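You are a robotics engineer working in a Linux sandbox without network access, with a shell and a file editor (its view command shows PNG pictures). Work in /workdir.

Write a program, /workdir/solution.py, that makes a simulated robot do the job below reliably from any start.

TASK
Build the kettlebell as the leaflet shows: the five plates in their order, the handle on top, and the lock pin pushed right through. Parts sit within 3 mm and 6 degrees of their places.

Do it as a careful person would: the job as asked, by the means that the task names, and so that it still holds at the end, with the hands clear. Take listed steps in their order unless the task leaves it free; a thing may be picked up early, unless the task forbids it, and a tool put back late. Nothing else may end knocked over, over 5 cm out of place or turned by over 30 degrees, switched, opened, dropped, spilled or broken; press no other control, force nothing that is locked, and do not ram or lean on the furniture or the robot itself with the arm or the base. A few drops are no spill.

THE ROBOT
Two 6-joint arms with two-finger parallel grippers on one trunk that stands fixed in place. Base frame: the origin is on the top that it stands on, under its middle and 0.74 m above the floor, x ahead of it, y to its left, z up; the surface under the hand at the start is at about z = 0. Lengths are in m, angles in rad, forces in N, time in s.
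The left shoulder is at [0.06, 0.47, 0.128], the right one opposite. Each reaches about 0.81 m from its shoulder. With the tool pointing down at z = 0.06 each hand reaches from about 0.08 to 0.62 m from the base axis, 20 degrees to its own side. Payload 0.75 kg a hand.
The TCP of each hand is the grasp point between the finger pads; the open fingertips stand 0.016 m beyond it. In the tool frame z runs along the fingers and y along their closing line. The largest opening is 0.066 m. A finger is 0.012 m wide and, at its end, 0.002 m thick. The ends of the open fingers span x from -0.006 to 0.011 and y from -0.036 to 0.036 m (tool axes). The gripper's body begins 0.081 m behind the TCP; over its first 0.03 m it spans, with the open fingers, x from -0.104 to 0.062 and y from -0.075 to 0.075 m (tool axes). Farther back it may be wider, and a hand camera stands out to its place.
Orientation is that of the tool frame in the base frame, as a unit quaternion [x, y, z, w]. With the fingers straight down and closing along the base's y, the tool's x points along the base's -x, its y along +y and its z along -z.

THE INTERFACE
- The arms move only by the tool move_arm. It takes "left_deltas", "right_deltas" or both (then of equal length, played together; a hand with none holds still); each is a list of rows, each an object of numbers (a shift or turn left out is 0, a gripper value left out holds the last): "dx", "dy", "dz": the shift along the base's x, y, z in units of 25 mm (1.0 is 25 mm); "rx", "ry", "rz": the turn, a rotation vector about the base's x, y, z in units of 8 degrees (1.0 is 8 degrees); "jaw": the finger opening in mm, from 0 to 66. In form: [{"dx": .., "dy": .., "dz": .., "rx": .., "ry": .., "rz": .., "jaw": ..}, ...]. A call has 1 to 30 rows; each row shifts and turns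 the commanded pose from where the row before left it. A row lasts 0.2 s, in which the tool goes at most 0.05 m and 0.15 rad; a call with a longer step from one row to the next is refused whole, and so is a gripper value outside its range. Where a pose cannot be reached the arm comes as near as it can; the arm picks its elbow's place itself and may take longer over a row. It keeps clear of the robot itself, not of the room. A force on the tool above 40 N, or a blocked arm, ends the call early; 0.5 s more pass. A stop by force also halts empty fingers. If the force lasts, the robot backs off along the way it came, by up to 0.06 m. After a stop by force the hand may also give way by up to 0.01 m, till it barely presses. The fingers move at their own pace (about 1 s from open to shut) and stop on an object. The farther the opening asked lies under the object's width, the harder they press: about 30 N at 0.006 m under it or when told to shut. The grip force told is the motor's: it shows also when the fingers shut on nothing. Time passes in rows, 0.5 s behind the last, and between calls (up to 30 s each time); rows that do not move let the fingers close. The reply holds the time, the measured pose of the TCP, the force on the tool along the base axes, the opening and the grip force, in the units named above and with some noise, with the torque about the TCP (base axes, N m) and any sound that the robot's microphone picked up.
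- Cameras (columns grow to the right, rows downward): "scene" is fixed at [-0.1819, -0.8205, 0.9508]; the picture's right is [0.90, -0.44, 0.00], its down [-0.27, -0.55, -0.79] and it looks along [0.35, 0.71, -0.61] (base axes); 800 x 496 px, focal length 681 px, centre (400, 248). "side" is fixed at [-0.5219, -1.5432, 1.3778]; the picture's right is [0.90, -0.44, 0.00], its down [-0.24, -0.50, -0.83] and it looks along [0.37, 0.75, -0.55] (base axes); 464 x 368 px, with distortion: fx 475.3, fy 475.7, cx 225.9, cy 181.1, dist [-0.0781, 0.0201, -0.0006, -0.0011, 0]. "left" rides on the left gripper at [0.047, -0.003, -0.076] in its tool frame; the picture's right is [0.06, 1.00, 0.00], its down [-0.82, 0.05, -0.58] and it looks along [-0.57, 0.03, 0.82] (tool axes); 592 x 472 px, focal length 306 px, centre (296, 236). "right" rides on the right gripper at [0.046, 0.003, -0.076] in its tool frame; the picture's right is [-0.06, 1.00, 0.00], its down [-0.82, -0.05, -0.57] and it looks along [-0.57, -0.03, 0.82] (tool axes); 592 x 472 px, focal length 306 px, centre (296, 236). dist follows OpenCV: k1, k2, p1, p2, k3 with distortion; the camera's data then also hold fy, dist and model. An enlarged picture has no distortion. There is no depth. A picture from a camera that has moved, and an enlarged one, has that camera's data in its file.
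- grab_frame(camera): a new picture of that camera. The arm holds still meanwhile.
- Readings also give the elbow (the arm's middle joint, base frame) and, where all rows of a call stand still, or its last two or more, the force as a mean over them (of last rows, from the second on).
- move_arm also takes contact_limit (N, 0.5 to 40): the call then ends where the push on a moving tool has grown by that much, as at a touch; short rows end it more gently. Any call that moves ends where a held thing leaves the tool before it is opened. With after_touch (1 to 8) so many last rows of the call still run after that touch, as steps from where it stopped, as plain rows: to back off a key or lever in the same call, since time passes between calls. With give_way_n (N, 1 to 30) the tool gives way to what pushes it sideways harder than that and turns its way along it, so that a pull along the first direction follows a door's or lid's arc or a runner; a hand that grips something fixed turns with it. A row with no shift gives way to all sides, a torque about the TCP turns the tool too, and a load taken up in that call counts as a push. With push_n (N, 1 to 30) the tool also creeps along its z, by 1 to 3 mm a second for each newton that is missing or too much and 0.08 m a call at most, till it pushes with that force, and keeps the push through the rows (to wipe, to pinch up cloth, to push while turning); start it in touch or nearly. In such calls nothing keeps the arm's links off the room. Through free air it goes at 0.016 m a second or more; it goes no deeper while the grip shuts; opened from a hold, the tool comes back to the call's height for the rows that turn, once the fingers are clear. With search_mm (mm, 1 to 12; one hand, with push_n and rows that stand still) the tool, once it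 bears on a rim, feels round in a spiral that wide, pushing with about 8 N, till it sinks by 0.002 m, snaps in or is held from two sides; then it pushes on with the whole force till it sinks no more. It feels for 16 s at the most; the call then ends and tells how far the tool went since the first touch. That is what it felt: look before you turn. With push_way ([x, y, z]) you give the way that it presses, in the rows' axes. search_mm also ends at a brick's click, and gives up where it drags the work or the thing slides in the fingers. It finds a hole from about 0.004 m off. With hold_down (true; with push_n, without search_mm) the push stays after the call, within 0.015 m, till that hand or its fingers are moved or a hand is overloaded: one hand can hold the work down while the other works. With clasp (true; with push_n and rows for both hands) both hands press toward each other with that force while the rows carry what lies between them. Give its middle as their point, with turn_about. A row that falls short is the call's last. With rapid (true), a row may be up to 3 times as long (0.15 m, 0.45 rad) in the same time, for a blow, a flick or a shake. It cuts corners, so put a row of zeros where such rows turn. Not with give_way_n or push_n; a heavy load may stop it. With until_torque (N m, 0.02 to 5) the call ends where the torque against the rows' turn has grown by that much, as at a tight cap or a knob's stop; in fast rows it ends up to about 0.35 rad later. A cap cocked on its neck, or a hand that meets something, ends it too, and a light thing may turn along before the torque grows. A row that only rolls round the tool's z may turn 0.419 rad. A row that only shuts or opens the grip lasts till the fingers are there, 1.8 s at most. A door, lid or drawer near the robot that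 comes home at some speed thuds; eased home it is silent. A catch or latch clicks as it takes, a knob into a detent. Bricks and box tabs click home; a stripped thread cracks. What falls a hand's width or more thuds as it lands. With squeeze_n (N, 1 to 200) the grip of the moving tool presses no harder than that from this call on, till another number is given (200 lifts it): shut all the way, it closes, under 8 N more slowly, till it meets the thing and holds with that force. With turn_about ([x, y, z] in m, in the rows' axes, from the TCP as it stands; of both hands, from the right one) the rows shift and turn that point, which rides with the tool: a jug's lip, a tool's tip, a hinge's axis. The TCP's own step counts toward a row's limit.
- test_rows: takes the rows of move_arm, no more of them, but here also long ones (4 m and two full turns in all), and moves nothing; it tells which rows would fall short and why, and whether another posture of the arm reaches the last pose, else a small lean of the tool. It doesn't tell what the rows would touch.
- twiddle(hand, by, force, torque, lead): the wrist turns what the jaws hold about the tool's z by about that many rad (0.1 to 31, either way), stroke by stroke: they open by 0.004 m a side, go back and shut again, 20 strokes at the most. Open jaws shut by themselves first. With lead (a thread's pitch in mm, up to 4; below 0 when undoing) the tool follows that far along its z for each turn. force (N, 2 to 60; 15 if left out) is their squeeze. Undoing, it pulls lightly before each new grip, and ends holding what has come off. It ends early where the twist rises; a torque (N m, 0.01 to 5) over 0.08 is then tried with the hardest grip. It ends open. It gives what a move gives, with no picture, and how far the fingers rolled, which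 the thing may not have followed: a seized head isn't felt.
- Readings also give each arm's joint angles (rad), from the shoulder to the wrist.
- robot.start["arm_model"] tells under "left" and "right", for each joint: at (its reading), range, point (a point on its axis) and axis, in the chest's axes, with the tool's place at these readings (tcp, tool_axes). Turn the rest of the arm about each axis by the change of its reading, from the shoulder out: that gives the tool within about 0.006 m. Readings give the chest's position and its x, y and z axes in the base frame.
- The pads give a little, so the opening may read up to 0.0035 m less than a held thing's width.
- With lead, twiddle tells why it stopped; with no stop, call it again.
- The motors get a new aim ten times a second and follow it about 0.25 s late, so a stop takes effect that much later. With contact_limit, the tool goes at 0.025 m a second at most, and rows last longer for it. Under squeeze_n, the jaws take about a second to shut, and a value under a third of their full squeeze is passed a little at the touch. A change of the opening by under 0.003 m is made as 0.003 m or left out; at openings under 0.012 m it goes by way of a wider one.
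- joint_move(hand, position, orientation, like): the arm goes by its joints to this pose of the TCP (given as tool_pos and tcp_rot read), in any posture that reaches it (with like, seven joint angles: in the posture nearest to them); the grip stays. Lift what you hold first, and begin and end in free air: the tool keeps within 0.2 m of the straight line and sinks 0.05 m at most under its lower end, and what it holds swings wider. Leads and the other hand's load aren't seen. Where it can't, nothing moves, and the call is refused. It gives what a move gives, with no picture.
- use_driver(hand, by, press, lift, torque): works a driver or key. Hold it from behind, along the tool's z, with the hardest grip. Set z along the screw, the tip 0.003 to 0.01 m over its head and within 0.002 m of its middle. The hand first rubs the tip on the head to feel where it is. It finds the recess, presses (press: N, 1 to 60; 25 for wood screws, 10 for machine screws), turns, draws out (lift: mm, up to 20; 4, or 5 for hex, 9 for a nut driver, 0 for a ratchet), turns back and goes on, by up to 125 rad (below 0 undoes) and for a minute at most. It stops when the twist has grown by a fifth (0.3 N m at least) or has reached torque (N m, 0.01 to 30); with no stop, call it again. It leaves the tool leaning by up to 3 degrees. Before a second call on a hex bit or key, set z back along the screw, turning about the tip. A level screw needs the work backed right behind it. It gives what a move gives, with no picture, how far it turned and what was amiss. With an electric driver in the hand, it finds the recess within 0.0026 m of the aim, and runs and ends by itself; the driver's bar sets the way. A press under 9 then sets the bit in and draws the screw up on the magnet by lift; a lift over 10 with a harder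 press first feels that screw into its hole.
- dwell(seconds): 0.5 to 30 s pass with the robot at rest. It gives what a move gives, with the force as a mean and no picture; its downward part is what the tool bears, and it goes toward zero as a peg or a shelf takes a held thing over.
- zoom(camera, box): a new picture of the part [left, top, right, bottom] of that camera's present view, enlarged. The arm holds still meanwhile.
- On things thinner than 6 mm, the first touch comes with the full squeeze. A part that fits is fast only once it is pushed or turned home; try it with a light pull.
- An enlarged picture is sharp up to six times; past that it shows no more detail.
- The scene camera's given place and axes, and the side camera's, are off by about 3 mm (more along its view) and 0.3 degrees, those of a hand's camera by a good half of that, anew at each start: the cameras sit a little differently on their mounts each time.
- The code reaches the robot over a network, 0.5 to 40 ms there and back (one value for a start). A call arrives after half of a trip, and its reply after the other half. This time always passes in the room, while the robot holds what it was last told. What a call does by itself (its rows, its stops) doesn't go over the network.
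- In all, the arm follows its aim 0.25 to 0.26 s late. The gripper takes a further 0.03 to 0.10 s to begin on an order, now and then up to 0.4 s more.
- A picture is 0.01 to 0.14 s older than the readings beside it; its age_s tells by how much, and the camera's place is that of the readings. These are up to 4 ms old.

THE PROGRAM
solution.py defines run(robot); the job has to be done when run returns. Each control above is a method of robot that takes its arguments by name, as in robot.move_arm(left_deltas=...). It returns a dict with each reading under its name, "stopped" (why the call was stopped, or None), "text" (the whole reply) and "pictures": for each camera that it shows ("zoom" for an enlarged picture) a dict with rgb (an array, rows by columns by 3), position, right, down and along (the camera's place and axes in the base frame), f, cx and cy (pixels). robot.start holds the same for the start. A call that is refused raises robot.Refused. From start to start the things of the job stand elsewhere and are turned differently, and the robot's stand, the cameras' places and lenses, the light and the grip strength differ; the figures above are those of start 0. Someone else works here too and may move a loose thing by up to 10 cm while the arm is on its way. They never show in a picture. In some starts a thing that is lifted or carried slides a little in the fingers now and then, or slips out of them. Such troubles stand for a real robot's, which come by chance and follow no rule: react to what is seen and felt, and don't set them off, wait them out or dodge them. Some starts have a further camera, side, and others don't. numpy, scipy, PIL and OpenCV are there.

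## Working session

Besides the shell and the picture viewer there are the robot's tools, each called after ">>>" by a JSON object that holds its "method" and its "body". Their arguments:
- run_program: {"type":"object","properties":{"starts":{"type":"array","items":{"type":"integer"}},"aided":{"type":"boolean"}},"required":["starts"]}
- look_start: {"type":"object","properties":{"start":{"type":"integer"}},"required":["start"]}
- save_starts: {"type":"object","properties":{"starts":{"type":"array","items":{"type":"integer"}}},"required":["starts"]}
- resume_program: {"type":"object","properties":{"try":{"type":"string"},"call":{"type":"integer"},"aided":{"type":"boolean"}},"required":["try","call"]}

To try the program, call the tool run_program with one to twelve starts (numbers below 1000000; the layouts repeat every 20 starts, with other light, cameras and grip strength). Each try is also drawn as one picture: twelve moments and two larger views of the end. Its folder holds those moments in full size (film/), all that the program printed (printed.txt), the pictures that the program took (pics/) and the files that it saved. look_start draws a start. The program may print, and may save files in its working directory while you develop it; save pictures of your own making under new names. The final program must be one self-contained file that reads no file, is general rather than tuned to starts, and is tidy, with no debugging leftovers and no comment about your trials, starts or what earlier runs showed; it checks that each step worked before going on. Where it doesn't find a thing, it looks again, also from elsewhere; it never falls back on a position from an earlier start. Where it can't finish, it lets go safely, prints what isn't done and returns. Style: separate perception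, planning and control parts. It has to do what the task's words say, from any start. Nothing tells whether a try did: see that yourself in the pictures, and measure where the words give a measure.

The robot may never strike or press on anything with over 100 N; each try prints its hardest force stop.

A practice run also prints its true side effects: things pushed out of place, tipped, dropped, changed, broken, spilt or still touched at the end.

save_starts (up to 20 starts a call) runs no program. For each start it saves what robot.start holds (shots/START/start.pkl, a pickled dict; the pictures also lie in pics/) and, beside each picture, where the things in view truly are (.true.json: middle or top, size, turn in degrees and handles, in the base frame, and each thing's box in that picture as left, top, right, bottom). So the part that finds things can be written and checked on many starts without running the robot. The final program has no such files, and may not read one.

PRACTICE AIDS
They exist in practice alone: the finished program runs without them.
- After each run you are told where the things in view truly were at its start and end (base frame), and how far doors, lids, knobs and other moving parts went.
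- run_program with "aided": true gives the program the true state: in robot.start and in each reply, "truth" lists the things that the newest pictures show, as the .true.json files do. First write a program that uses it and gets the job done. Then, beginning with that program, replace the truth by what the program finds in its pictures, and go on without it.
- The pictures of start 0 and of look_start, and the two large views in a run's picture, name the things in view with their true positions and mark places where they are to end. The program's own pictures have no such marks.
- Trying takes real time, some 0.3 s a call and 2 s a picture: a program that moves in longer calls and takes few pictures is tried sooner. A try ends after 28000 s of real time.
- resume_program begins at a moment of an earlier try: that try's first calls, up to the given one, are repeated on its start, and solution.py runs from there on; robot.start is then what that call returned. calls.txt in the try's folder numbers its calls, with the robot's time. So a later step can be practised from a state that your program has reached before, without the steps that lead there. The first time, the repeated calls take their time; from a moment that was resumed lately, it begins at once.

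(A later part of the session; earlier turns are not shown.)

>>> {"method": "run_program", "body": {"starts": [0,1,2,4,5,7,8,11,12,14]}}

```text
start 0: the program ran to its end; ended at 203 s after 52 calls; force stops 0; side effects: none; picture: runs/012_start0/film.png
truly, at the start (base frame, m): teal weight plate middle [0.207, 0.142, 0.007], turned -44.0 degrees; yellow weight plate middle [0.327, -0.07, 0.007], turned -118.0 degrees; red weight plate middle [0.49, 0.383, 0.007], turned -165.0 degrees; yellow weight plate middle [0.229, 0.35, 0.007], turned 178.0 degrees; teal weight plate middle [0.165, 0.0, 0.007], turned 24.0 degrees; kettlebell handle middle [0.477, -0.054, 0.06], turned -100.0 degrees; lock pin middle [0.332, -0.2, 0.021], turned -90.0 degrees; kettlebell base middle [0.346, 0.13, 0.058], turned -90.0 degrees; leaflet middle [0.694, 0.149, 0.133], turned -89.0 degrees
truly, at the end (base frame, m): teal weight plate middle [0.207, 0.142, 0.007], turned -44.0 degrees; yellow weight plate middle [0.327, -0.07, 0.007], turned -118.0 degrees; red weight plate middle [0.49, 0.383, 0.007], turned -165.0 degrees; yellow weight plate middle [0.229, 0.35, 0.007], turned 178.0 degrees; teal weight plate middle [0.165, 0.0, 0.007], turned 24.0 degrees; kettlebell handle middle [0.477, -0.054, 0.06], turned -100.0 degrees; lock pin middle [0.332, -0.2, 0.021], turned -90.0 degrees; kettlebell base middle [0.346, 0.13, 0.058], turned -90.0 degrees

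start 1: the program ran to its end; ended at 224 s after 55 calls; force stops 0; side effects: none; picture: runs/012_start1/film.png
truly, at the start (base frame, m): teal weight plate middle [0.213, 0.098, 0.007], turned -65.0 degrees; yellow weight plate middle [0.348, -0.2, 0.007], turned 94.0 degrees; red weight plate middle [0.515, 0.216, 0.007], turned 89.0 degrees; yellow weight plate middle [0.374, 0.191, 0.007], turned -69.0 degrees; teal weight plate middle [0.198, -0.103, 0.007], turned 179.0 degrees; kettlebell handle middle [0.478, -0.337, 0.06], turned 92.0 degrees; lock pin middle [0.332, -0.35, 0.021], turned -90.0 degrees; kettlebell base middle [0.346, -0.02, 0.058], turned -90.0 degrees; leaflet middle [0.68, 0.057, 0.133], turned -94.0 degrees
truly, at the end (base frame, m): teal weight plate middle [0.213, 0.098, 0.007], turned -65.0 degrees; yellow weight plate middle [0.348, -0.2, 0.007], turned 94.0 degrees; red weight plate middle [0.515, 0.216, 0.007], turned 89.0 degrees; yellow weight plate middle [0.374, 0.191, 0.007], turned -69.0 degrees; teal weight plate middle [0.198, -0.103, 0.007], turned 179.0 degrees; kettlebell handle middle [0.478, -0.337, 0.06], turned 92.0 degrees; lock pin middle [0.332, -0.35, 0.021], turned -90.0 degrees

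start 2: the program ran to its end; ended at 202 s after 52 calls; force stops 0; side effects: none; picture: runs/012_start2/film.png
truly, at the start (base frame, m): teal weight plate middle [0.047, 0.135, 0.007], turned 100.0 degrees; yellow weight plate middle [0.303, -0.211, 0.007], turned -75.0 degrees; red weight plate middle [0.399, 0.073, 0.007], turned 100.0 degrees; yellow weight plate middle [0.303, 0.221, 0.007], turned -86.0 degrees; teal weight plate middle [0.177, -0.099, 0.007], turned 57.0 degrees; kettlebell handle middle [0.459, -0.111, 0.06], turned 59.0 degrees; lock pin middle [0.282, -0.35, 0.021], turned -90.0 degrees; kettlebell base middle [0.296, -0.02, 0.058], turned -90.0 degrees; leaflet middle [0.645, 0.04, 0.133], turned -90.0 degrees
truly, at the end (base frame, m): teal weight plate middle [0.047, 0.135, 0.007], turned 100.0 degrees; yellow weight plate middle [0.303, -0.211, 0.007], turned -75.0 degrees; red weight plate middle [0.399, 0.073, 0.007], turned 100.0 degrees; yellow weight plate middle [0.303, 0.221, 0.007], turned -86.0 degrees; teal weight plate middle [0.177, -0.099, 0.007], turned 57.0 degrees; kettlebell handle middle [0.459, -0.111, 0.06], turned 59.0 degrees; lock pin middle [0.282, -0.35, 0.021], turned -90.0 degrees

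start 4: the program ran to its end; ended at 204 s after 51 calls; force stops 0; side effects: none; picture: runs/012_start4/film.png
truly, at the start (base frame, m): teal weight plate middle [0.203, 0.376, 0.007], turned 179.0 degrees; yellow weight plate middle [0.457, 0.007, 0.007], turned -29.0 degrees; red weight plate middle [0.463, 0.363, 0.007], turned -111.0 degrees; yellow weight plate middle [0.325, 0.345, 0.007], turned -101.0 degrees; teal weight plate middle [0.211, -0.062, 0.007], turned -112.0 degrees; kettlebell handle middle [0.438, -0.121, 0.06], turned 178.0 degrees; lock pin middle [0.332, -0.2, 0.021], turned -90.0 degrees; kettlebell base middle [0.346, 0.13, 0.058], turned -90.0 degrees
truly, at the end (base frame, m): teal weight plate middle [0.203, 0.376, 0.007], turned 179.0 degrees; yellow weight plate middle [0.457, 0.007, 0.007], turned -29.0 degrees; red weight plate middle [0.463, 0.363, 0.007], turned -111.0 degrees; yellow weight plate middle [0.325, 0.345, 0.007], turned -101.0 degrees; teal weight plate middle [0.211, -0.062, 0.007], turned -112.0 degrees; kettlebell handle middle [0.438, -0.121, 0.06], turned 178.0 degrees; lock pin middle [0.332, -0.2, 0.021], turned -90.0 degrees; kettlebell base middle [0.346, 0.13, 0.058], turned -90.0 degrees

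start 5: the program ran to its end; ended at 209 s after 52 calls; force stops 0; side effects: none; picture: runs/012_start5/film.png
truly, at the start (base frame, m): teal weight plate middle [0.226, 0.264, 0.007], turned 117.0 degrees; yellow weight plate middle [0.264, -0.17, 0.007], turned 21.0 degrees; red weight plate middle [0.389, 0.098, 0.007], turned 82.0 degrees; yellow weight plate middle [0.376, 0.272, 0.007], turned -78.0 degrees; teal weight plate middle [0.116, 0.055, 0.007], turned -116.0 degrees; kettlebell handle middle [0.502, -0.188, 0.06], turned -13.0 degrees; lock pin middle [0.282, -0.25, 0.021], turned -90.0 degrees; kettlebell base middle [0.296, 0.08, 0.058], turned -90.0 degrees; leaflet middle [0.6, 0.199, 0.133], turned -90.0 degrees
truly, at the end (base frame, m): teal weight plate middle [0.226, 0.264, 0.007], turned 117.0 degrees; yellow weight plate middle [0.264, -0.17, 0.007], turned 21.0 degrees; red weight plate middle [0.389, 0.098, 0.007], turned 82.0 degrees; yellow weight plate middle [0.376, 0.272, 0.007], turned -78.0 degrees; teal weight plate middle [0.116, 0.055, 0.007], turned -116.0 degrees; kettlebell handle middle [0.502, -0.188, 0.06], turned -13.0 degrees; lock pin middle [0.282, -0.25, 0.021], turned -90.0 degrees; leaflet middle [0.6, 0.199, 0.133], turned -90.0 degrees; kettlebell base middle [0.296, 0.08, 0.058], turned -90.0 degrees

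start 7: the program ran to its end; ended at 99 s after 27 calls; force stops 0; side effects: none; picture: runs/012_start7/film.png
truly, at the start (base frame, m): teal weight plate middle [0.057, 0.202, 0.007], turned 96.0 degrees; yellow weight plate middle [0.21, -0.118, 0.007], turned 104.0 degrees; red weight plate middle [0.283, 0.36, 0.007], turned 159.0 degrees; yellow weight plate middle [0.257, 0.21, 0.007], turned -14.0 degrees; teal weight plate middle [0.021, -0.165, 0.007], turned 87.0 degrees; kettlebell handle middle [0.38, -0.166, 0.06], turned -101.0 degrees; lock pin middle [0.182, -0.25, 0.021], turned -90.0 degrees; kettlebell base middle [0.196, 0.08, 0.058], turned -90.0 degrees; leaflet middle [0.51, 0.22, 0.133], turned -80.0 degrees
truly, at the end (base frame, m): teal weight plate middle [0.057, 0.202, 0.007], turned 96.0 degrees; yellow weight plate middle [0.21, -0.118, 0.007], turned 104.0 degrees; red weight plate middle [0.283, 0.36, 0.007], turned 159.0 degrees; yellow weight plate middle [0.257, 0.21, 0.007], turned -14.0 degrees; teal weight plate middle [0.021, -0.165, 0.007], turned 87.0 degrees; kettlebell handle middle [0.38, -0.166, 0.06], turned -101.0 degrees; lock pin middle [0.182, -0.25, 0.021], turned -90.0 degrees; kettlebell base middle [0.196, 0.08, 0.058], turned -90.0 degrees; leaflet middle [0.51, 0.22, 0.133], turned -80.0 degrees

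start 8: the program ran to its end; ended at 204 s after 50 calls; force stops 0; side effects: none; picture: runs/012_start8/film.png
truly, at the start (base frame, m): teal weight plate middle [0.133, 0.197, 0.007], turned 25.0 degrees; yellow weight plate middle [0.26, -0.093, 0.007], turned -112.0 degrees; red weight plate middle [0.358, 0.207, 0.007], turned 165.0 degrees; yellow weight plate middle [0.28, 0.341, 0.007], turned 109.0 degrees; teal weight plate middle [0.13, -0.116, 0.007], turned 74.0 degrees; kettlebell handle middle [0.415, -0.127, 0.06], turned 171.0 degrees; lock pin middle [0.232, -0.25, 0.021], turned -90.0 degrees; kettlebell base middle [0.246, 0.08, 0.058], turned -90.0 degrees; leaflet middle [0.562, 0.187, 0.133], turned -89.0 degrees
truly, at the end (base frame, m): teal weight plate middle [0.133, 0.197, 0.007], turned 25.0 degrees; yellow weight plate middle [0.26, -0.093, 0.007], turned -112.0 degrees; red weight plate middle [0.358, 0.207, 0.007], turned 165.0 degrees; yellow weight plate middle [0.28, 0.341, 0.007], turned 109.0 degrees; teal weight plate middle [0.13, -0.116, 0.007], turned 74.0 degrees; kettlebell handle middle [0.415, -0.127, 0.06], turned 171.0 degrees; lock pin middle [0.232, -0.25, 0.021], turned -90.0 degrees; leaflet middle [0.562, 0.187, 0.133], turned -89.0 degrees

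start 11: the program ran to its end; ended at 205 s after 51 calls; force stops 0; side effects: none; picture: runs/012_start11/film.png
truly, at the start (base frame, m): teal weight plate middle [0.133, 0.2, 0.007], turned -82.0 degrees; yellow weight plate middle [0.337, -0.064, 0.007], turned -104.0 degrees; red weight plate middle [0.481, 0.24, 0.007], turned 85.0 degrees; yellow weight plate middle [0.362, 0.28, 0.007], turned -113.0 degrees; teal weight plate middle [0.137, -0.01, 0.007], turned 150.0 degrees; kettlebell handle middle [0.537, -0.129, 0.06], turned 135.0 degrees; lock pin middle [0.332, -0.2, 0.021], turned -90.0 degrees; kettlebell base middle [0.346, 0.13, 0.058], turned -90.0 degrees; leaflet middle [0.662, 0.293, 0.133], turned -89.0 degrees
truly, at the end (base frame, m): teal weight plate middle [0.133, 0.2, 0.007], turned -82.0 degrees; yellow weight plate middle [0.337, -0.064, 0.007], turned -104.0 degrees; red weight plate middle [0.481, 0.24, 0.007], turned 85.0 degrees; yellow weight plate middle [0.362, 0.28, 0.007], turned -113.0 degrees; teal weight plate middle [0.137, -0.01, 0.007], turned 150.0 degrees; kettlebell handle middle [0.537, -0.129, 0.06], turned 135.0 degrees; lock pin middle [0.332, -0.2, 0.021], turned -90.0 degrees; kettlebell base middle [0.346, 0.13, 0.058], turned -90.0 degrees

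start 12: the program ran to its end; ended at 196 s after 52 calls; force stops 0; side effects: none; picture: runs/012_start12/film.png
truly, at the start (base frame, m): teal weight plate middle [0.259, 0.311, 0.007], turned 72.0 degrees; yellow weight plate middle [0.363, -0.017, 0.007], turned -102.0 degrees; red weight plate middle [0.488, 0.354, 0.007], turned 31.0 degrees; yellow weight plate middle [0.361, 0.418, 0.007], turned -96.0 degrees; teal weight plate middle [0.167, 0.054, 0.007], turned -13.0 degrees; kettlebell handle middle [0.533, 0.022, 0.06], turned 105.0 degrees; lock pin middle [0.332, -0.2, 0.021], turned -90.0 degrees; kettlebell base middle [0.346, 0.13, 0.058], turned -90.0 degrees
truly, at the end (base frame, m): teal weight plate middle [0.259, 0.311, 0.007], turned 72.0 degrees; yellow weight plate middle [0.363, -0.017, 0.007], turned -102.0 degrees; red weight plate middle [0.488, 0.354, 0.007], turned 31.0 degrees; yellow weight plate middle [0.361, 0.418, 0.007], turned -96.0 degrees; teal weight plate middle [0.167, 0.054, 0.007], turned -13.0 degrees; kettlebell handle middle [0.533, 0.022, 0.06], turned 105.0 degrees; lock pin middle [0.332, -0.2, 0.021], turned -90.0 degrees; kettlebell base middle [0.346, 0.13, 0.058], turned -90.0 degrees

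start 14: the program ran to its end; ended at 195 s after 52 calls; force stops 0; side effects: none; picture: runs/012_start14/film.png
truly, at the start (base frame, m): teal weight plate middle [0.215, 0.184, 0.007], turned 123.0 degrees; yellow weight plate middle [0.48, -0.115, 0.007], turned 165.0 degrees; red weight plate middle [0.467, 0.164, 0.007], turned 122.0 degrees; yellow weight plate middle [0.266, 0.406, 0.007], turned -20.0 degrees; teal weight plate middle [0.307, -0.099, 0.007], turned 1.0 degrees; kettlebell handle middle [0.424, 0.007, 0.06], turned -173.0 degrees; lock pin middle [0.332, -0.2, 0.021], turned -90.0 degrees; kettlebell base middle [0.346, 0.13, 0.058], turned -90.0 degrees; leaflet middle [0.689, 0.2, 0.133], turned -91.0 degrees
truly, at the end (base frame, m): teal weight plate middle [0.215, 0.184, 0.007], turned 123.0 degrees; yellow weight plate middle [0.48, -0.115, 0.007], turned 165.0 degrees; red weight plate middle [0.467, 0.164, 0.007], turned 122.0 degrees; yellow weight plate middle [0.266, 0.406, 0.007], turned -20.0 degrees; teal weight plate middle [0.307, -0.099, 0.007], turned 1.0 degrees; kettlebell handle middle [0.424, 0.007, 0.06], turned -173.0 degrees; lock pin middle [0.332, -0.2, 0.021], turned -90.0 degrees; kettlebell base middle [0.346, 0.13, 0.058], turned -90.0 degrees
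```

```bash
cd /workdir; for d in runs/012_*; do echo $d; grep -v "  pred" $d/out.txt | grep -v errors | cut -c1-220; done; grep pred runs/012_start2/out.txt
```

```text
runs/012_start0
scene bases [(array([346.73, 128.49,  -1.49,  -0.31,   0.05,  89.43]), np.float64(0.95), 102)]
left 72 vantages
  no base
right 21 vantages
  no base
misfits [0.97 0.86 1.56 1.95 3.33 0.62 1.48 2.27 1.68 1.11 0.92 0.73]
misfits [1.39 1.99 0.8  1.88 1.79 4.   1.52 1.47 2.25 1.71 1.13 0.94 0.71] [338.26 135.64  -1.49  -0.31   0.04  91.04]
runs/012_start1
scene bases [(array([367.57,  -9.11,   0.5 ,  -0.08,   0.3 ,  88.38]), np.float64(0.94), 95)]
left 55 vantages
right 61 vantages
misfits [1.74 2.37 2.7  1.98 1.32 1.55 1.92 0.39 1.12 0.77 1.1  1.13 0.65 0.79]
misfits [1.73 1.84 2.65 1.99 1.31 1.57 1.91 0.39 1.11 0.77 1.1  1.13 0.64 0.8 ] [343.7  -19.54   0.5   -0.09   0.3   90.35]
runs/012_start11
scene bases [(array([352.56, 129.09,  -0.53,  -0.31,   0.13,  89.  ]), np.float64(0.94), 101)]
left 75 vantages
right 21 vantages
  no base
  no base
misfits [1.14 1.87 1.24 3.32 1.8  1.87 2.98 0.99 1.8  0.72 1.73 0.97]
misfits [1.11 1.85 1.24 3.86 1.83 1.79 2.95 0.81 2.5  2.03 0.94 1.85 1.15] [347.61 127.16  -0.53  -0.32   0.13  89.58]
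runs/012_start12
scene bases [(array([347.4 , 132.27,  -0.  ,  -0.26,   0.04,  89.79]), np.float64(0.94), 88)]
left 74 vantages
right 20 vantages
misfits [0.47 2.   1.13 1.04 1.91 1.67 0.71 1.23 1.52 0.69 0.8  0.52 2.4  0.88]
misfits [0.5  1.98 1.14 1.09 1.91 1.65 0.72 1.2  1.51 0.68 0.79 0.52 2.38 0.88] [344.69 130.14  -0.    -0.26   0.04  90.08]
runs/012_start14
scene bases [(array([352.94, 127.15,  -5.22,  -0.32,   0.04,  89.41]), np.float64(0.92), 98)]
left 71 vantages
right 20 vantages
  no base
  no base
misfits [1.31 0.92 1.36 1.38 0.85 0.35 2.35 1.7  1.59 0.98 0.98 0.79]
misfits [1.31 1.03 1.31 1.64 0.86 0.36 2.53 1.69 1.38 1.03 0.98 0.85] [343.97 130.04  -5.22  -0.32   0.04  89.73]
runs/012_start2
scene bases [(array([301.34, -23.69,  -1.51,  -0.04,  -0.06,  90.33]), np.float64(0.98), 105)]
left 51 vantages
right 59 vantages
  no base
misfits [1.37 1.68 1.13 1.33 3.59 3.61 1.03 1.73 2.8  2.61 2.77 1.26 2.81]
misfits [1.52 1.69 1.11 1.48 3.4  3.42 1.07 2.05 2.93 4.17 2.65 2.98 1.46 2.56] [298.91 -20.36  -1.51  -0.04  -0.06  90.31]
runs/012_start4
scene bases [(array([344.43, 132.25,  -0.54,  -0.09,  -0.17,  90.25]), np.float64(0.98), 105)]
left 73 vantages
right 21 vantages
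misfits [1.16 2.07 0.93 2.92 1.65 2.21 1.   1.48 2.02 2.52 1.62 1.64 2.01 1.37]
misfits [1.19 2.08 0.94 2.89 1.66 2.25 1.01 1.41 2.01 2.54 1.64 1.65 2.   1.36] [353.37 131.04  -0.54  -0.09  -0.17  89.89]
runs/012_start5
scene bases [(array([297.44,  67.35,  -0.04,  -0.16,   0.44,  88.89]), np.float64(0.94), 101)]
left 70 vantages
right 38 vantages
  no base
misfits [1.14 1.53 1.12 3.14 2.24 2.09 1.5  2.06 2.99 1.11 1.45 1.81 0.96]
misfits [1.13 1.56 1.11 3.16 2.31 2.06 1.56 1.47 2.23 2.64 1.46 1.49 1.58 1.12] [289.34  80.12  -0.04  -0.16   0.44  89.95]
runs/012_start7
no route
scene bases [(array([205.86,  80.2 ,   0.41,  -0.17,  -0.07,  90.16]), np.float64(0.96), 103)]
left 50 vantages
right 37 vantages
no route
no route
no route
no route
no route
no route
no route
no route
misfits [0.44 0.58 1.77 1.64 1.12 1.27 0.99]
misfits [0.41 0.61 1.76 1.66 1.07 1.09 0.99] [190.59  76.25   0.41  -0.17  -0.06  89.33]
runs/012_start8
scene bases [(array([245.42,  79.66,  -2.42,  -0.34,   0.02,  90.11]), np.float64(0.95), 75)]
left 66 vantages
right 37 vantages
misfits [1.43 3.55 6.85 1.76 3.63 1.9  1.75 1.87 2.51 1.49 1.95 1.4  1.25 1.45]
misfits [1.41 3.5  6.57 1.74 3.68 1.88 1.76 1.8  2.47 1.55 1.97 1.38 1.22 1.42] [246.57  81.48  -2.42  -0.34   0.02  89.85]
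  pred [-2.12  9.09 -1.29  1.63 -0.95 -0.12] 0.4s
  pred [ 3.49 -5.45  7.67 -0.74  0.06 -0.75] 0.5s
  pred [-1.28 -0.93  0.47 -0.21  0.21  0.28] 0.1s
  pred [ 0.81  0.28  0.03  0.06 -0.02  0.17] 0.4s
  pred [-0.29 -0.34  0.04 -0.77  0.19  0.31] 0.1s
  pred [-0.36  0.06 -0.78 -0.78  0.25  0.18] 0.1s
  pred [-0.02 -0.12 -0.15  0.19  0.16  0.22] 0.1s
  pred [ 2.99  1.6   4.36  0.45  2.28 -3.87] 0.4s
  pred [ 1.53 -2.81  0.06 -0.61  0.08  0.28] 0.1s
  pred [ 3.1  -3.97 -2.96 -0.58  0.77 -0.58] 0.5s
  pred [ 0.88 -1.   -2.    0.07  0.48  0.18] 0.2s
  pred [ 0.43  0.56  0.87 -0.03 -0.08  0.06] 0.3s
  pred [ 0.67  1.19 -0.39 -0.31  0.18 -0.43] 0.1s
```

```bash
cd /workdir && wc -l src/*.py dev/*.py && cat src/a_base.py src/b_shapes.py
```

```text
   83 src/a_base.py
  169 src/b_shapes.py
  191 src/c_track.py
  232 src/d_find.py
  145 src/e_kin.py
  270 src/f_plan.py
  126 src/g_arm.py
    5 dev/build.py
   24 dev/camfit.py
   31 dev/fit0.py
   34 dev/kin.py
   23 dev/lagtest.py
   34 dev/lib.py
    9 dev/mont.py
   29 dev/probe_head.py
   79 dev/shapefit.py
   18 dev/t.py
    9 dev/t2.py
   27 dev/tplan.py
  115 dev/x1.py
   15 dev/x2.py
   17 dev/x3.py
   40 dev/x4.py
 1725 total
"""Builds the kettlebell: five plates and the handle go over the post, the pin locks them."""
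import functools
import itertools
from dataclasses import dataclass, field

import cv2
import numpy as np
from scipy.ndimage import gaussian_filter1d
from scipy.spatial import ConvexHull
from scipy.spatial.distance import cdist
from scipy.spatial.transform import Rotation

MM = 0.001
DEG = np.pi / 180
X, Y, Z = np.eye(3)


# ----------------------------------------------------------------------------------------------
# Geometry: poses are 4 x 4 matrices
# ----------------------------------------------------------------------------------------------

def pose(position=(0, 0, 0), rotation=None):
    result = np.eye(4)
    result[:3, 3] = position
    if rotation is not None:
        result[:3, :3] = rotation
    return result


def turn(rotvec):
    return cv2.Rodrigues(np.asarray(rotvec, float))[0]


def rotvec(matrix):
    return Rotation.from_matrix(matrix[:3, :3]).as_rotvec()


def spin(axis, angle):
    return pose(rotation=turn(np.asarray(axis) * angle))


def inv(frame):
    return pose(-frame[:3, :3].T @ frame[:3, 3], frame[:3, :3].T)


def apply(frame, points):
    return np.asarray(points) @ frame[:3, :3].T + frame[:3, 3]


def shifted(frame, shift):
    return pose(frame[:3, 3] + shift, frame[:3, :3])


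def nudged(frame, step):
    """The frame shifted by step[:3] and turned about its own origin by step[3:]."""
    return pose(frame[:3, 3] + step[:3], turn(step[3:]) @ frame[:3, :3])


def step_between(start, end):
    return np.r_[end[:3, 3] - start[:3, 3], rotvec(end[:3, :3] @ start[:3, :3].T)]


def gap_between(start, end):
    """Distance and angle between two poses."""
    step = step_between(start, end)
    return np.linalg.norm(step[:3]), np.linalg.norm(step[3:])


def unit(vector):
    return vector / np.maximum(np.linalg.norm(vector, axis=-1, keepdims=True), 1e-12)


def heading(frame):
    return np.arctan2(frame[1, 0], frame[0, 0])


def standing(x, y, yaw, z=0.0):
    return pose((x, y, z), turn(Z * yaw))


def tilt_of(frame):
    return np.arccos(np.clip(frame[2, 2], -1, 1))


# ----------------------------------------------------------------------------------------------
# Shapes of the parts
# ----------------------------------------------------------------------------------------------

class Solid:
    """A convex piece of a part. Its tone names the picture channel in which its outline shows."""

    def __init__(self, vertices, tone=None):
        hull = ConvexHull(vertices)
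        self.vertices = hull.points[hull.vertices]
        self.planes = np.unique(np.round(hull.equations, 5), axis=0)
        self.middle = self.vertices.mean(axis=0)
        self.radius = np.linalg.norm(self.vertices - self.middle, axis=1).max()
        self.tone = tone

    def entry(self, origin, rays, margin):
        """For rays origin + s * ray: the s at which each enters the solid, else infinity."""
        slope = rays @ self.planes[:, :3].T
        room = margin - self.planes[:, 3] - self.planes[:, :3] @ origin
        s = room / np.where(np.abs(slope) < 1e-12, 1e-12, slope)
        enter = np.where(slope < 0, s, -np.inf).max(axis=1)
        leave = np.where(slope >= 0, s, np.inf).min(axis=1)
        return np.where((enter < leave) & (leave > 0), enter, np.inf)

    def distance(self, points):
        return (points @ self.planes[:, :3].T + self.planes[:, 3]).max(axis=1)


@dataclass
class Rim:
    """The edge of a hole, seen while the face that it lies in is turned to the camera."""
    points: np.ndarray
    facing: np.ndarray
    tone: str


@dataclass
class Shape:
    solids: list
    rims: list = field(default_factory=list)


def rounded_rectangle(length, width, radius, z, facets=5):
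    arc = np.linspace(0, np.pi / 2, facets + 1)
    corner = np.c_[length / 2 - radius + radius * np.cos(arc), width / 2 - radius + radius * np.sin(arc)]
    ring = np.vstack([corner, corner[::-1] * (-1, 1), -corner, corner[::-1] * (1, -1)])
    return np.c_[ring, np.full(len(ring), z)]


def rounded_block(length, width, radius, bottom, top, edge, tone):
    rings = []
    for angle in np.linspace(0, np.pi / 2, 3):
        inset, drop = edge * (1 - np.cos(angle)), edge * (1 - np.sin(angle))
        for z in (bottom + drop, top - drop):
            rings.append(rounded_rectangle(length - 2 * inset, width - 2 * inset, radius - inset, z))
    return Solid(np.vstack(rings) * MM, tone)


def circle(centre, axis, radius, facets=24):
    u = unit(np.cross(axis, Y if abs(axis[1]) < 0.9 else X))
    angles = np.linspace(0, 2 * np.pi, facets, endpoint=False)[:, None]
    return np.asarray(centre) + radius * (np.cos(angles) * u + np.sin(angles) * np.cross(axis, u))


def lathed(profile, tone):
    """A solid round the x axis from (x, radius) pairs."""
    return Solid(np.vstack([circle(X * x, X, radius) for x, radius in profile]) * MM, tone)


def tube(path, radius, tone):
    path = np.asarray(path, float)
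    ways = unit(np.diff(path, axis=0))
    tangents = unit(np.vstack([ways[:1], ways[:-1] + ways[1:], ways[-1:]]))
    rings = [circle(point, tangent, radius) for point, tangent in zip(path, tangents)]
    return [Solid(np.vstack(pair) * MM, tone) for pair in zip(rings, rings[1:])]


def box(low, high):
    return Solid(np.array(list(itertools.product(*zip(low, high)))) * MM)


ORDER = ("teal", "yellow", "red", "yellow", "teal", "handle", "pin")  # as the leaflet shows
PLATE_LENGTHS = {"teal": 112, "yellow": 128, "red": 138}
PLATE_THICKNESS = 13 * MM
BASE_TOP, POST_TOP = 22 * MM, 116 * MM
BAR_HEIGHT, CROSS_HOLE = 105 * MM, 14 * MM
KNOB_LENGTH, SHAFT_LENGTH = 29 * MM, 64 * MM


def plate_shape(colour):
    return Shape([rounded_block(PLATE_LENGTHS[colour], 56, 16.8, 0, 13, 2.7, colour)])


def base_shape():
    foot = rounded_block(104, 76, 21.8, 1.8, 22, 2.8, "dark")
    post = rounded_block(20.1, 20.1, 3.2, 19, 116, 3.15, "steel")
    return Shape([foot, post], [Rim(circle((0, 10 * s, 102), Y, 5) * MM, s * Y, "light") for s in (1, -1)])


def handle_shape():
    half = [(37.1, 24), (62.3, 57.2), (65.3, 62.7), (66.4, 68.9), (66.6, 81.7), (65.3, 91.8), (61, 99.1),
            (53.9, 103.5), (43.7, 104.9)]
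    path = [(x, 0, z) for x, z in half] + [(-x, 0, z) for x, z in half[::-1]]
    block = rounded_block(98.3, 56, 14.1, 0, 28.1, 3.1, "dark")
    return Shape([block] + tube(path, 12.5, "dark"))


def pin_shape():
    """The origin is where the shaft leaves the knob; x points to the tip."""
    knob = lathed([(-29, 8.2), (-28.2, 10.1), (-26.3, 11), (0, 11)], "orange")
    return Shape([knob, lathed([(0, 4), (59.9, 4), (64, 2)], "steel")])


def leaflet_shape():
    """The origin is the middle of the board's lower edge; it leans back along x."""
    board = [(x + d, y, z) for x, z in ((0, 0), (147, 265)) for y in (-210, 210) for d in (0, 2)]
    prop = [(x, y, z) for x, z in ((10, 0), (193, 0), (140, 230)) for y in (-205, 205)]
    return Shape([Solid(np.array(board) * MM, "light"), Solid(np.array(prop) * MM)])


def column(*discs):
    return Solid(np.vstack([circle(centre, Z, radius, 12) for centre, radius in discs]) * MM)


SHAPES = {**{colour: plate_shape(colour) for colour in PLATE_LENGTHS},
          "base": base_shape(), "handle": handle_shape(), "pin": pin_shape(), "leaflet": leaflet_shape(),
          "cradle": Shape([box((0, -22, 0), (43, 22, 15))]),
          "trunk": Shape([column(((0, 0, 0), 47), ((0, 0, 100), 47)), column(((0, 0, 90), 30), ((-150, 0, 600), 35))]),
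          "pedestal": Shape([column(((0, 0, 0), 115), ((0, 0, 170), 70)), box((-215, -55, 0), (0, 55, 55))])}


@dataclass(eq=False)
class Thing:
    kind: str
    frame: np.ndarray

    @property
    def body(self):
        return SHAPES[self.kind], self.frame

    @property
    def place(self):
        return self.frame[:3, 3]


def likenesses(kind, frame):
    """The frames in which a part looks and fits the same."""
    if kind == "pin":
        return [frame @ spin(X, roll) for roll in np.arange(-75, 76, 15) * DEG]
    return [frame, frame @ spin(Z, np.pi)]


def most_alike(kind, frame, other):
    return min(likenesses(kind, frame), key=lambda alike: gap_between(alike, other)[1])


def finger_shape(opening):
    """Both fingers in the tool frame."""
    corners = np.array([(-6, 0, 16), (7, 0, 16), (-6, 3, 16), (7, 3, 16), (-18, 17, -18), (18, 17, -18),
                        (-31, 3, -52), (29, 3, -52), (-31, 28, -52), (29, 28, -52),
                        (-24, 4, -80), (22, 4, -80), (-24, 30, -80), (22, 30, -80)]) * MM
    return Shape([Solid((corners + Y * opening / 2) * (1, side, 1)) for side in (1, -1)])


OPEN = 66 * MM
PALM = Shape([box((-24, -77, -108), (24, 77, -80)), box((-42, -35, -240), (34, 35, -100)),
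              box((-120, -27, -150), (-40, 27, -100)), box((20, -13, -98), (63, 13, -70))])
```

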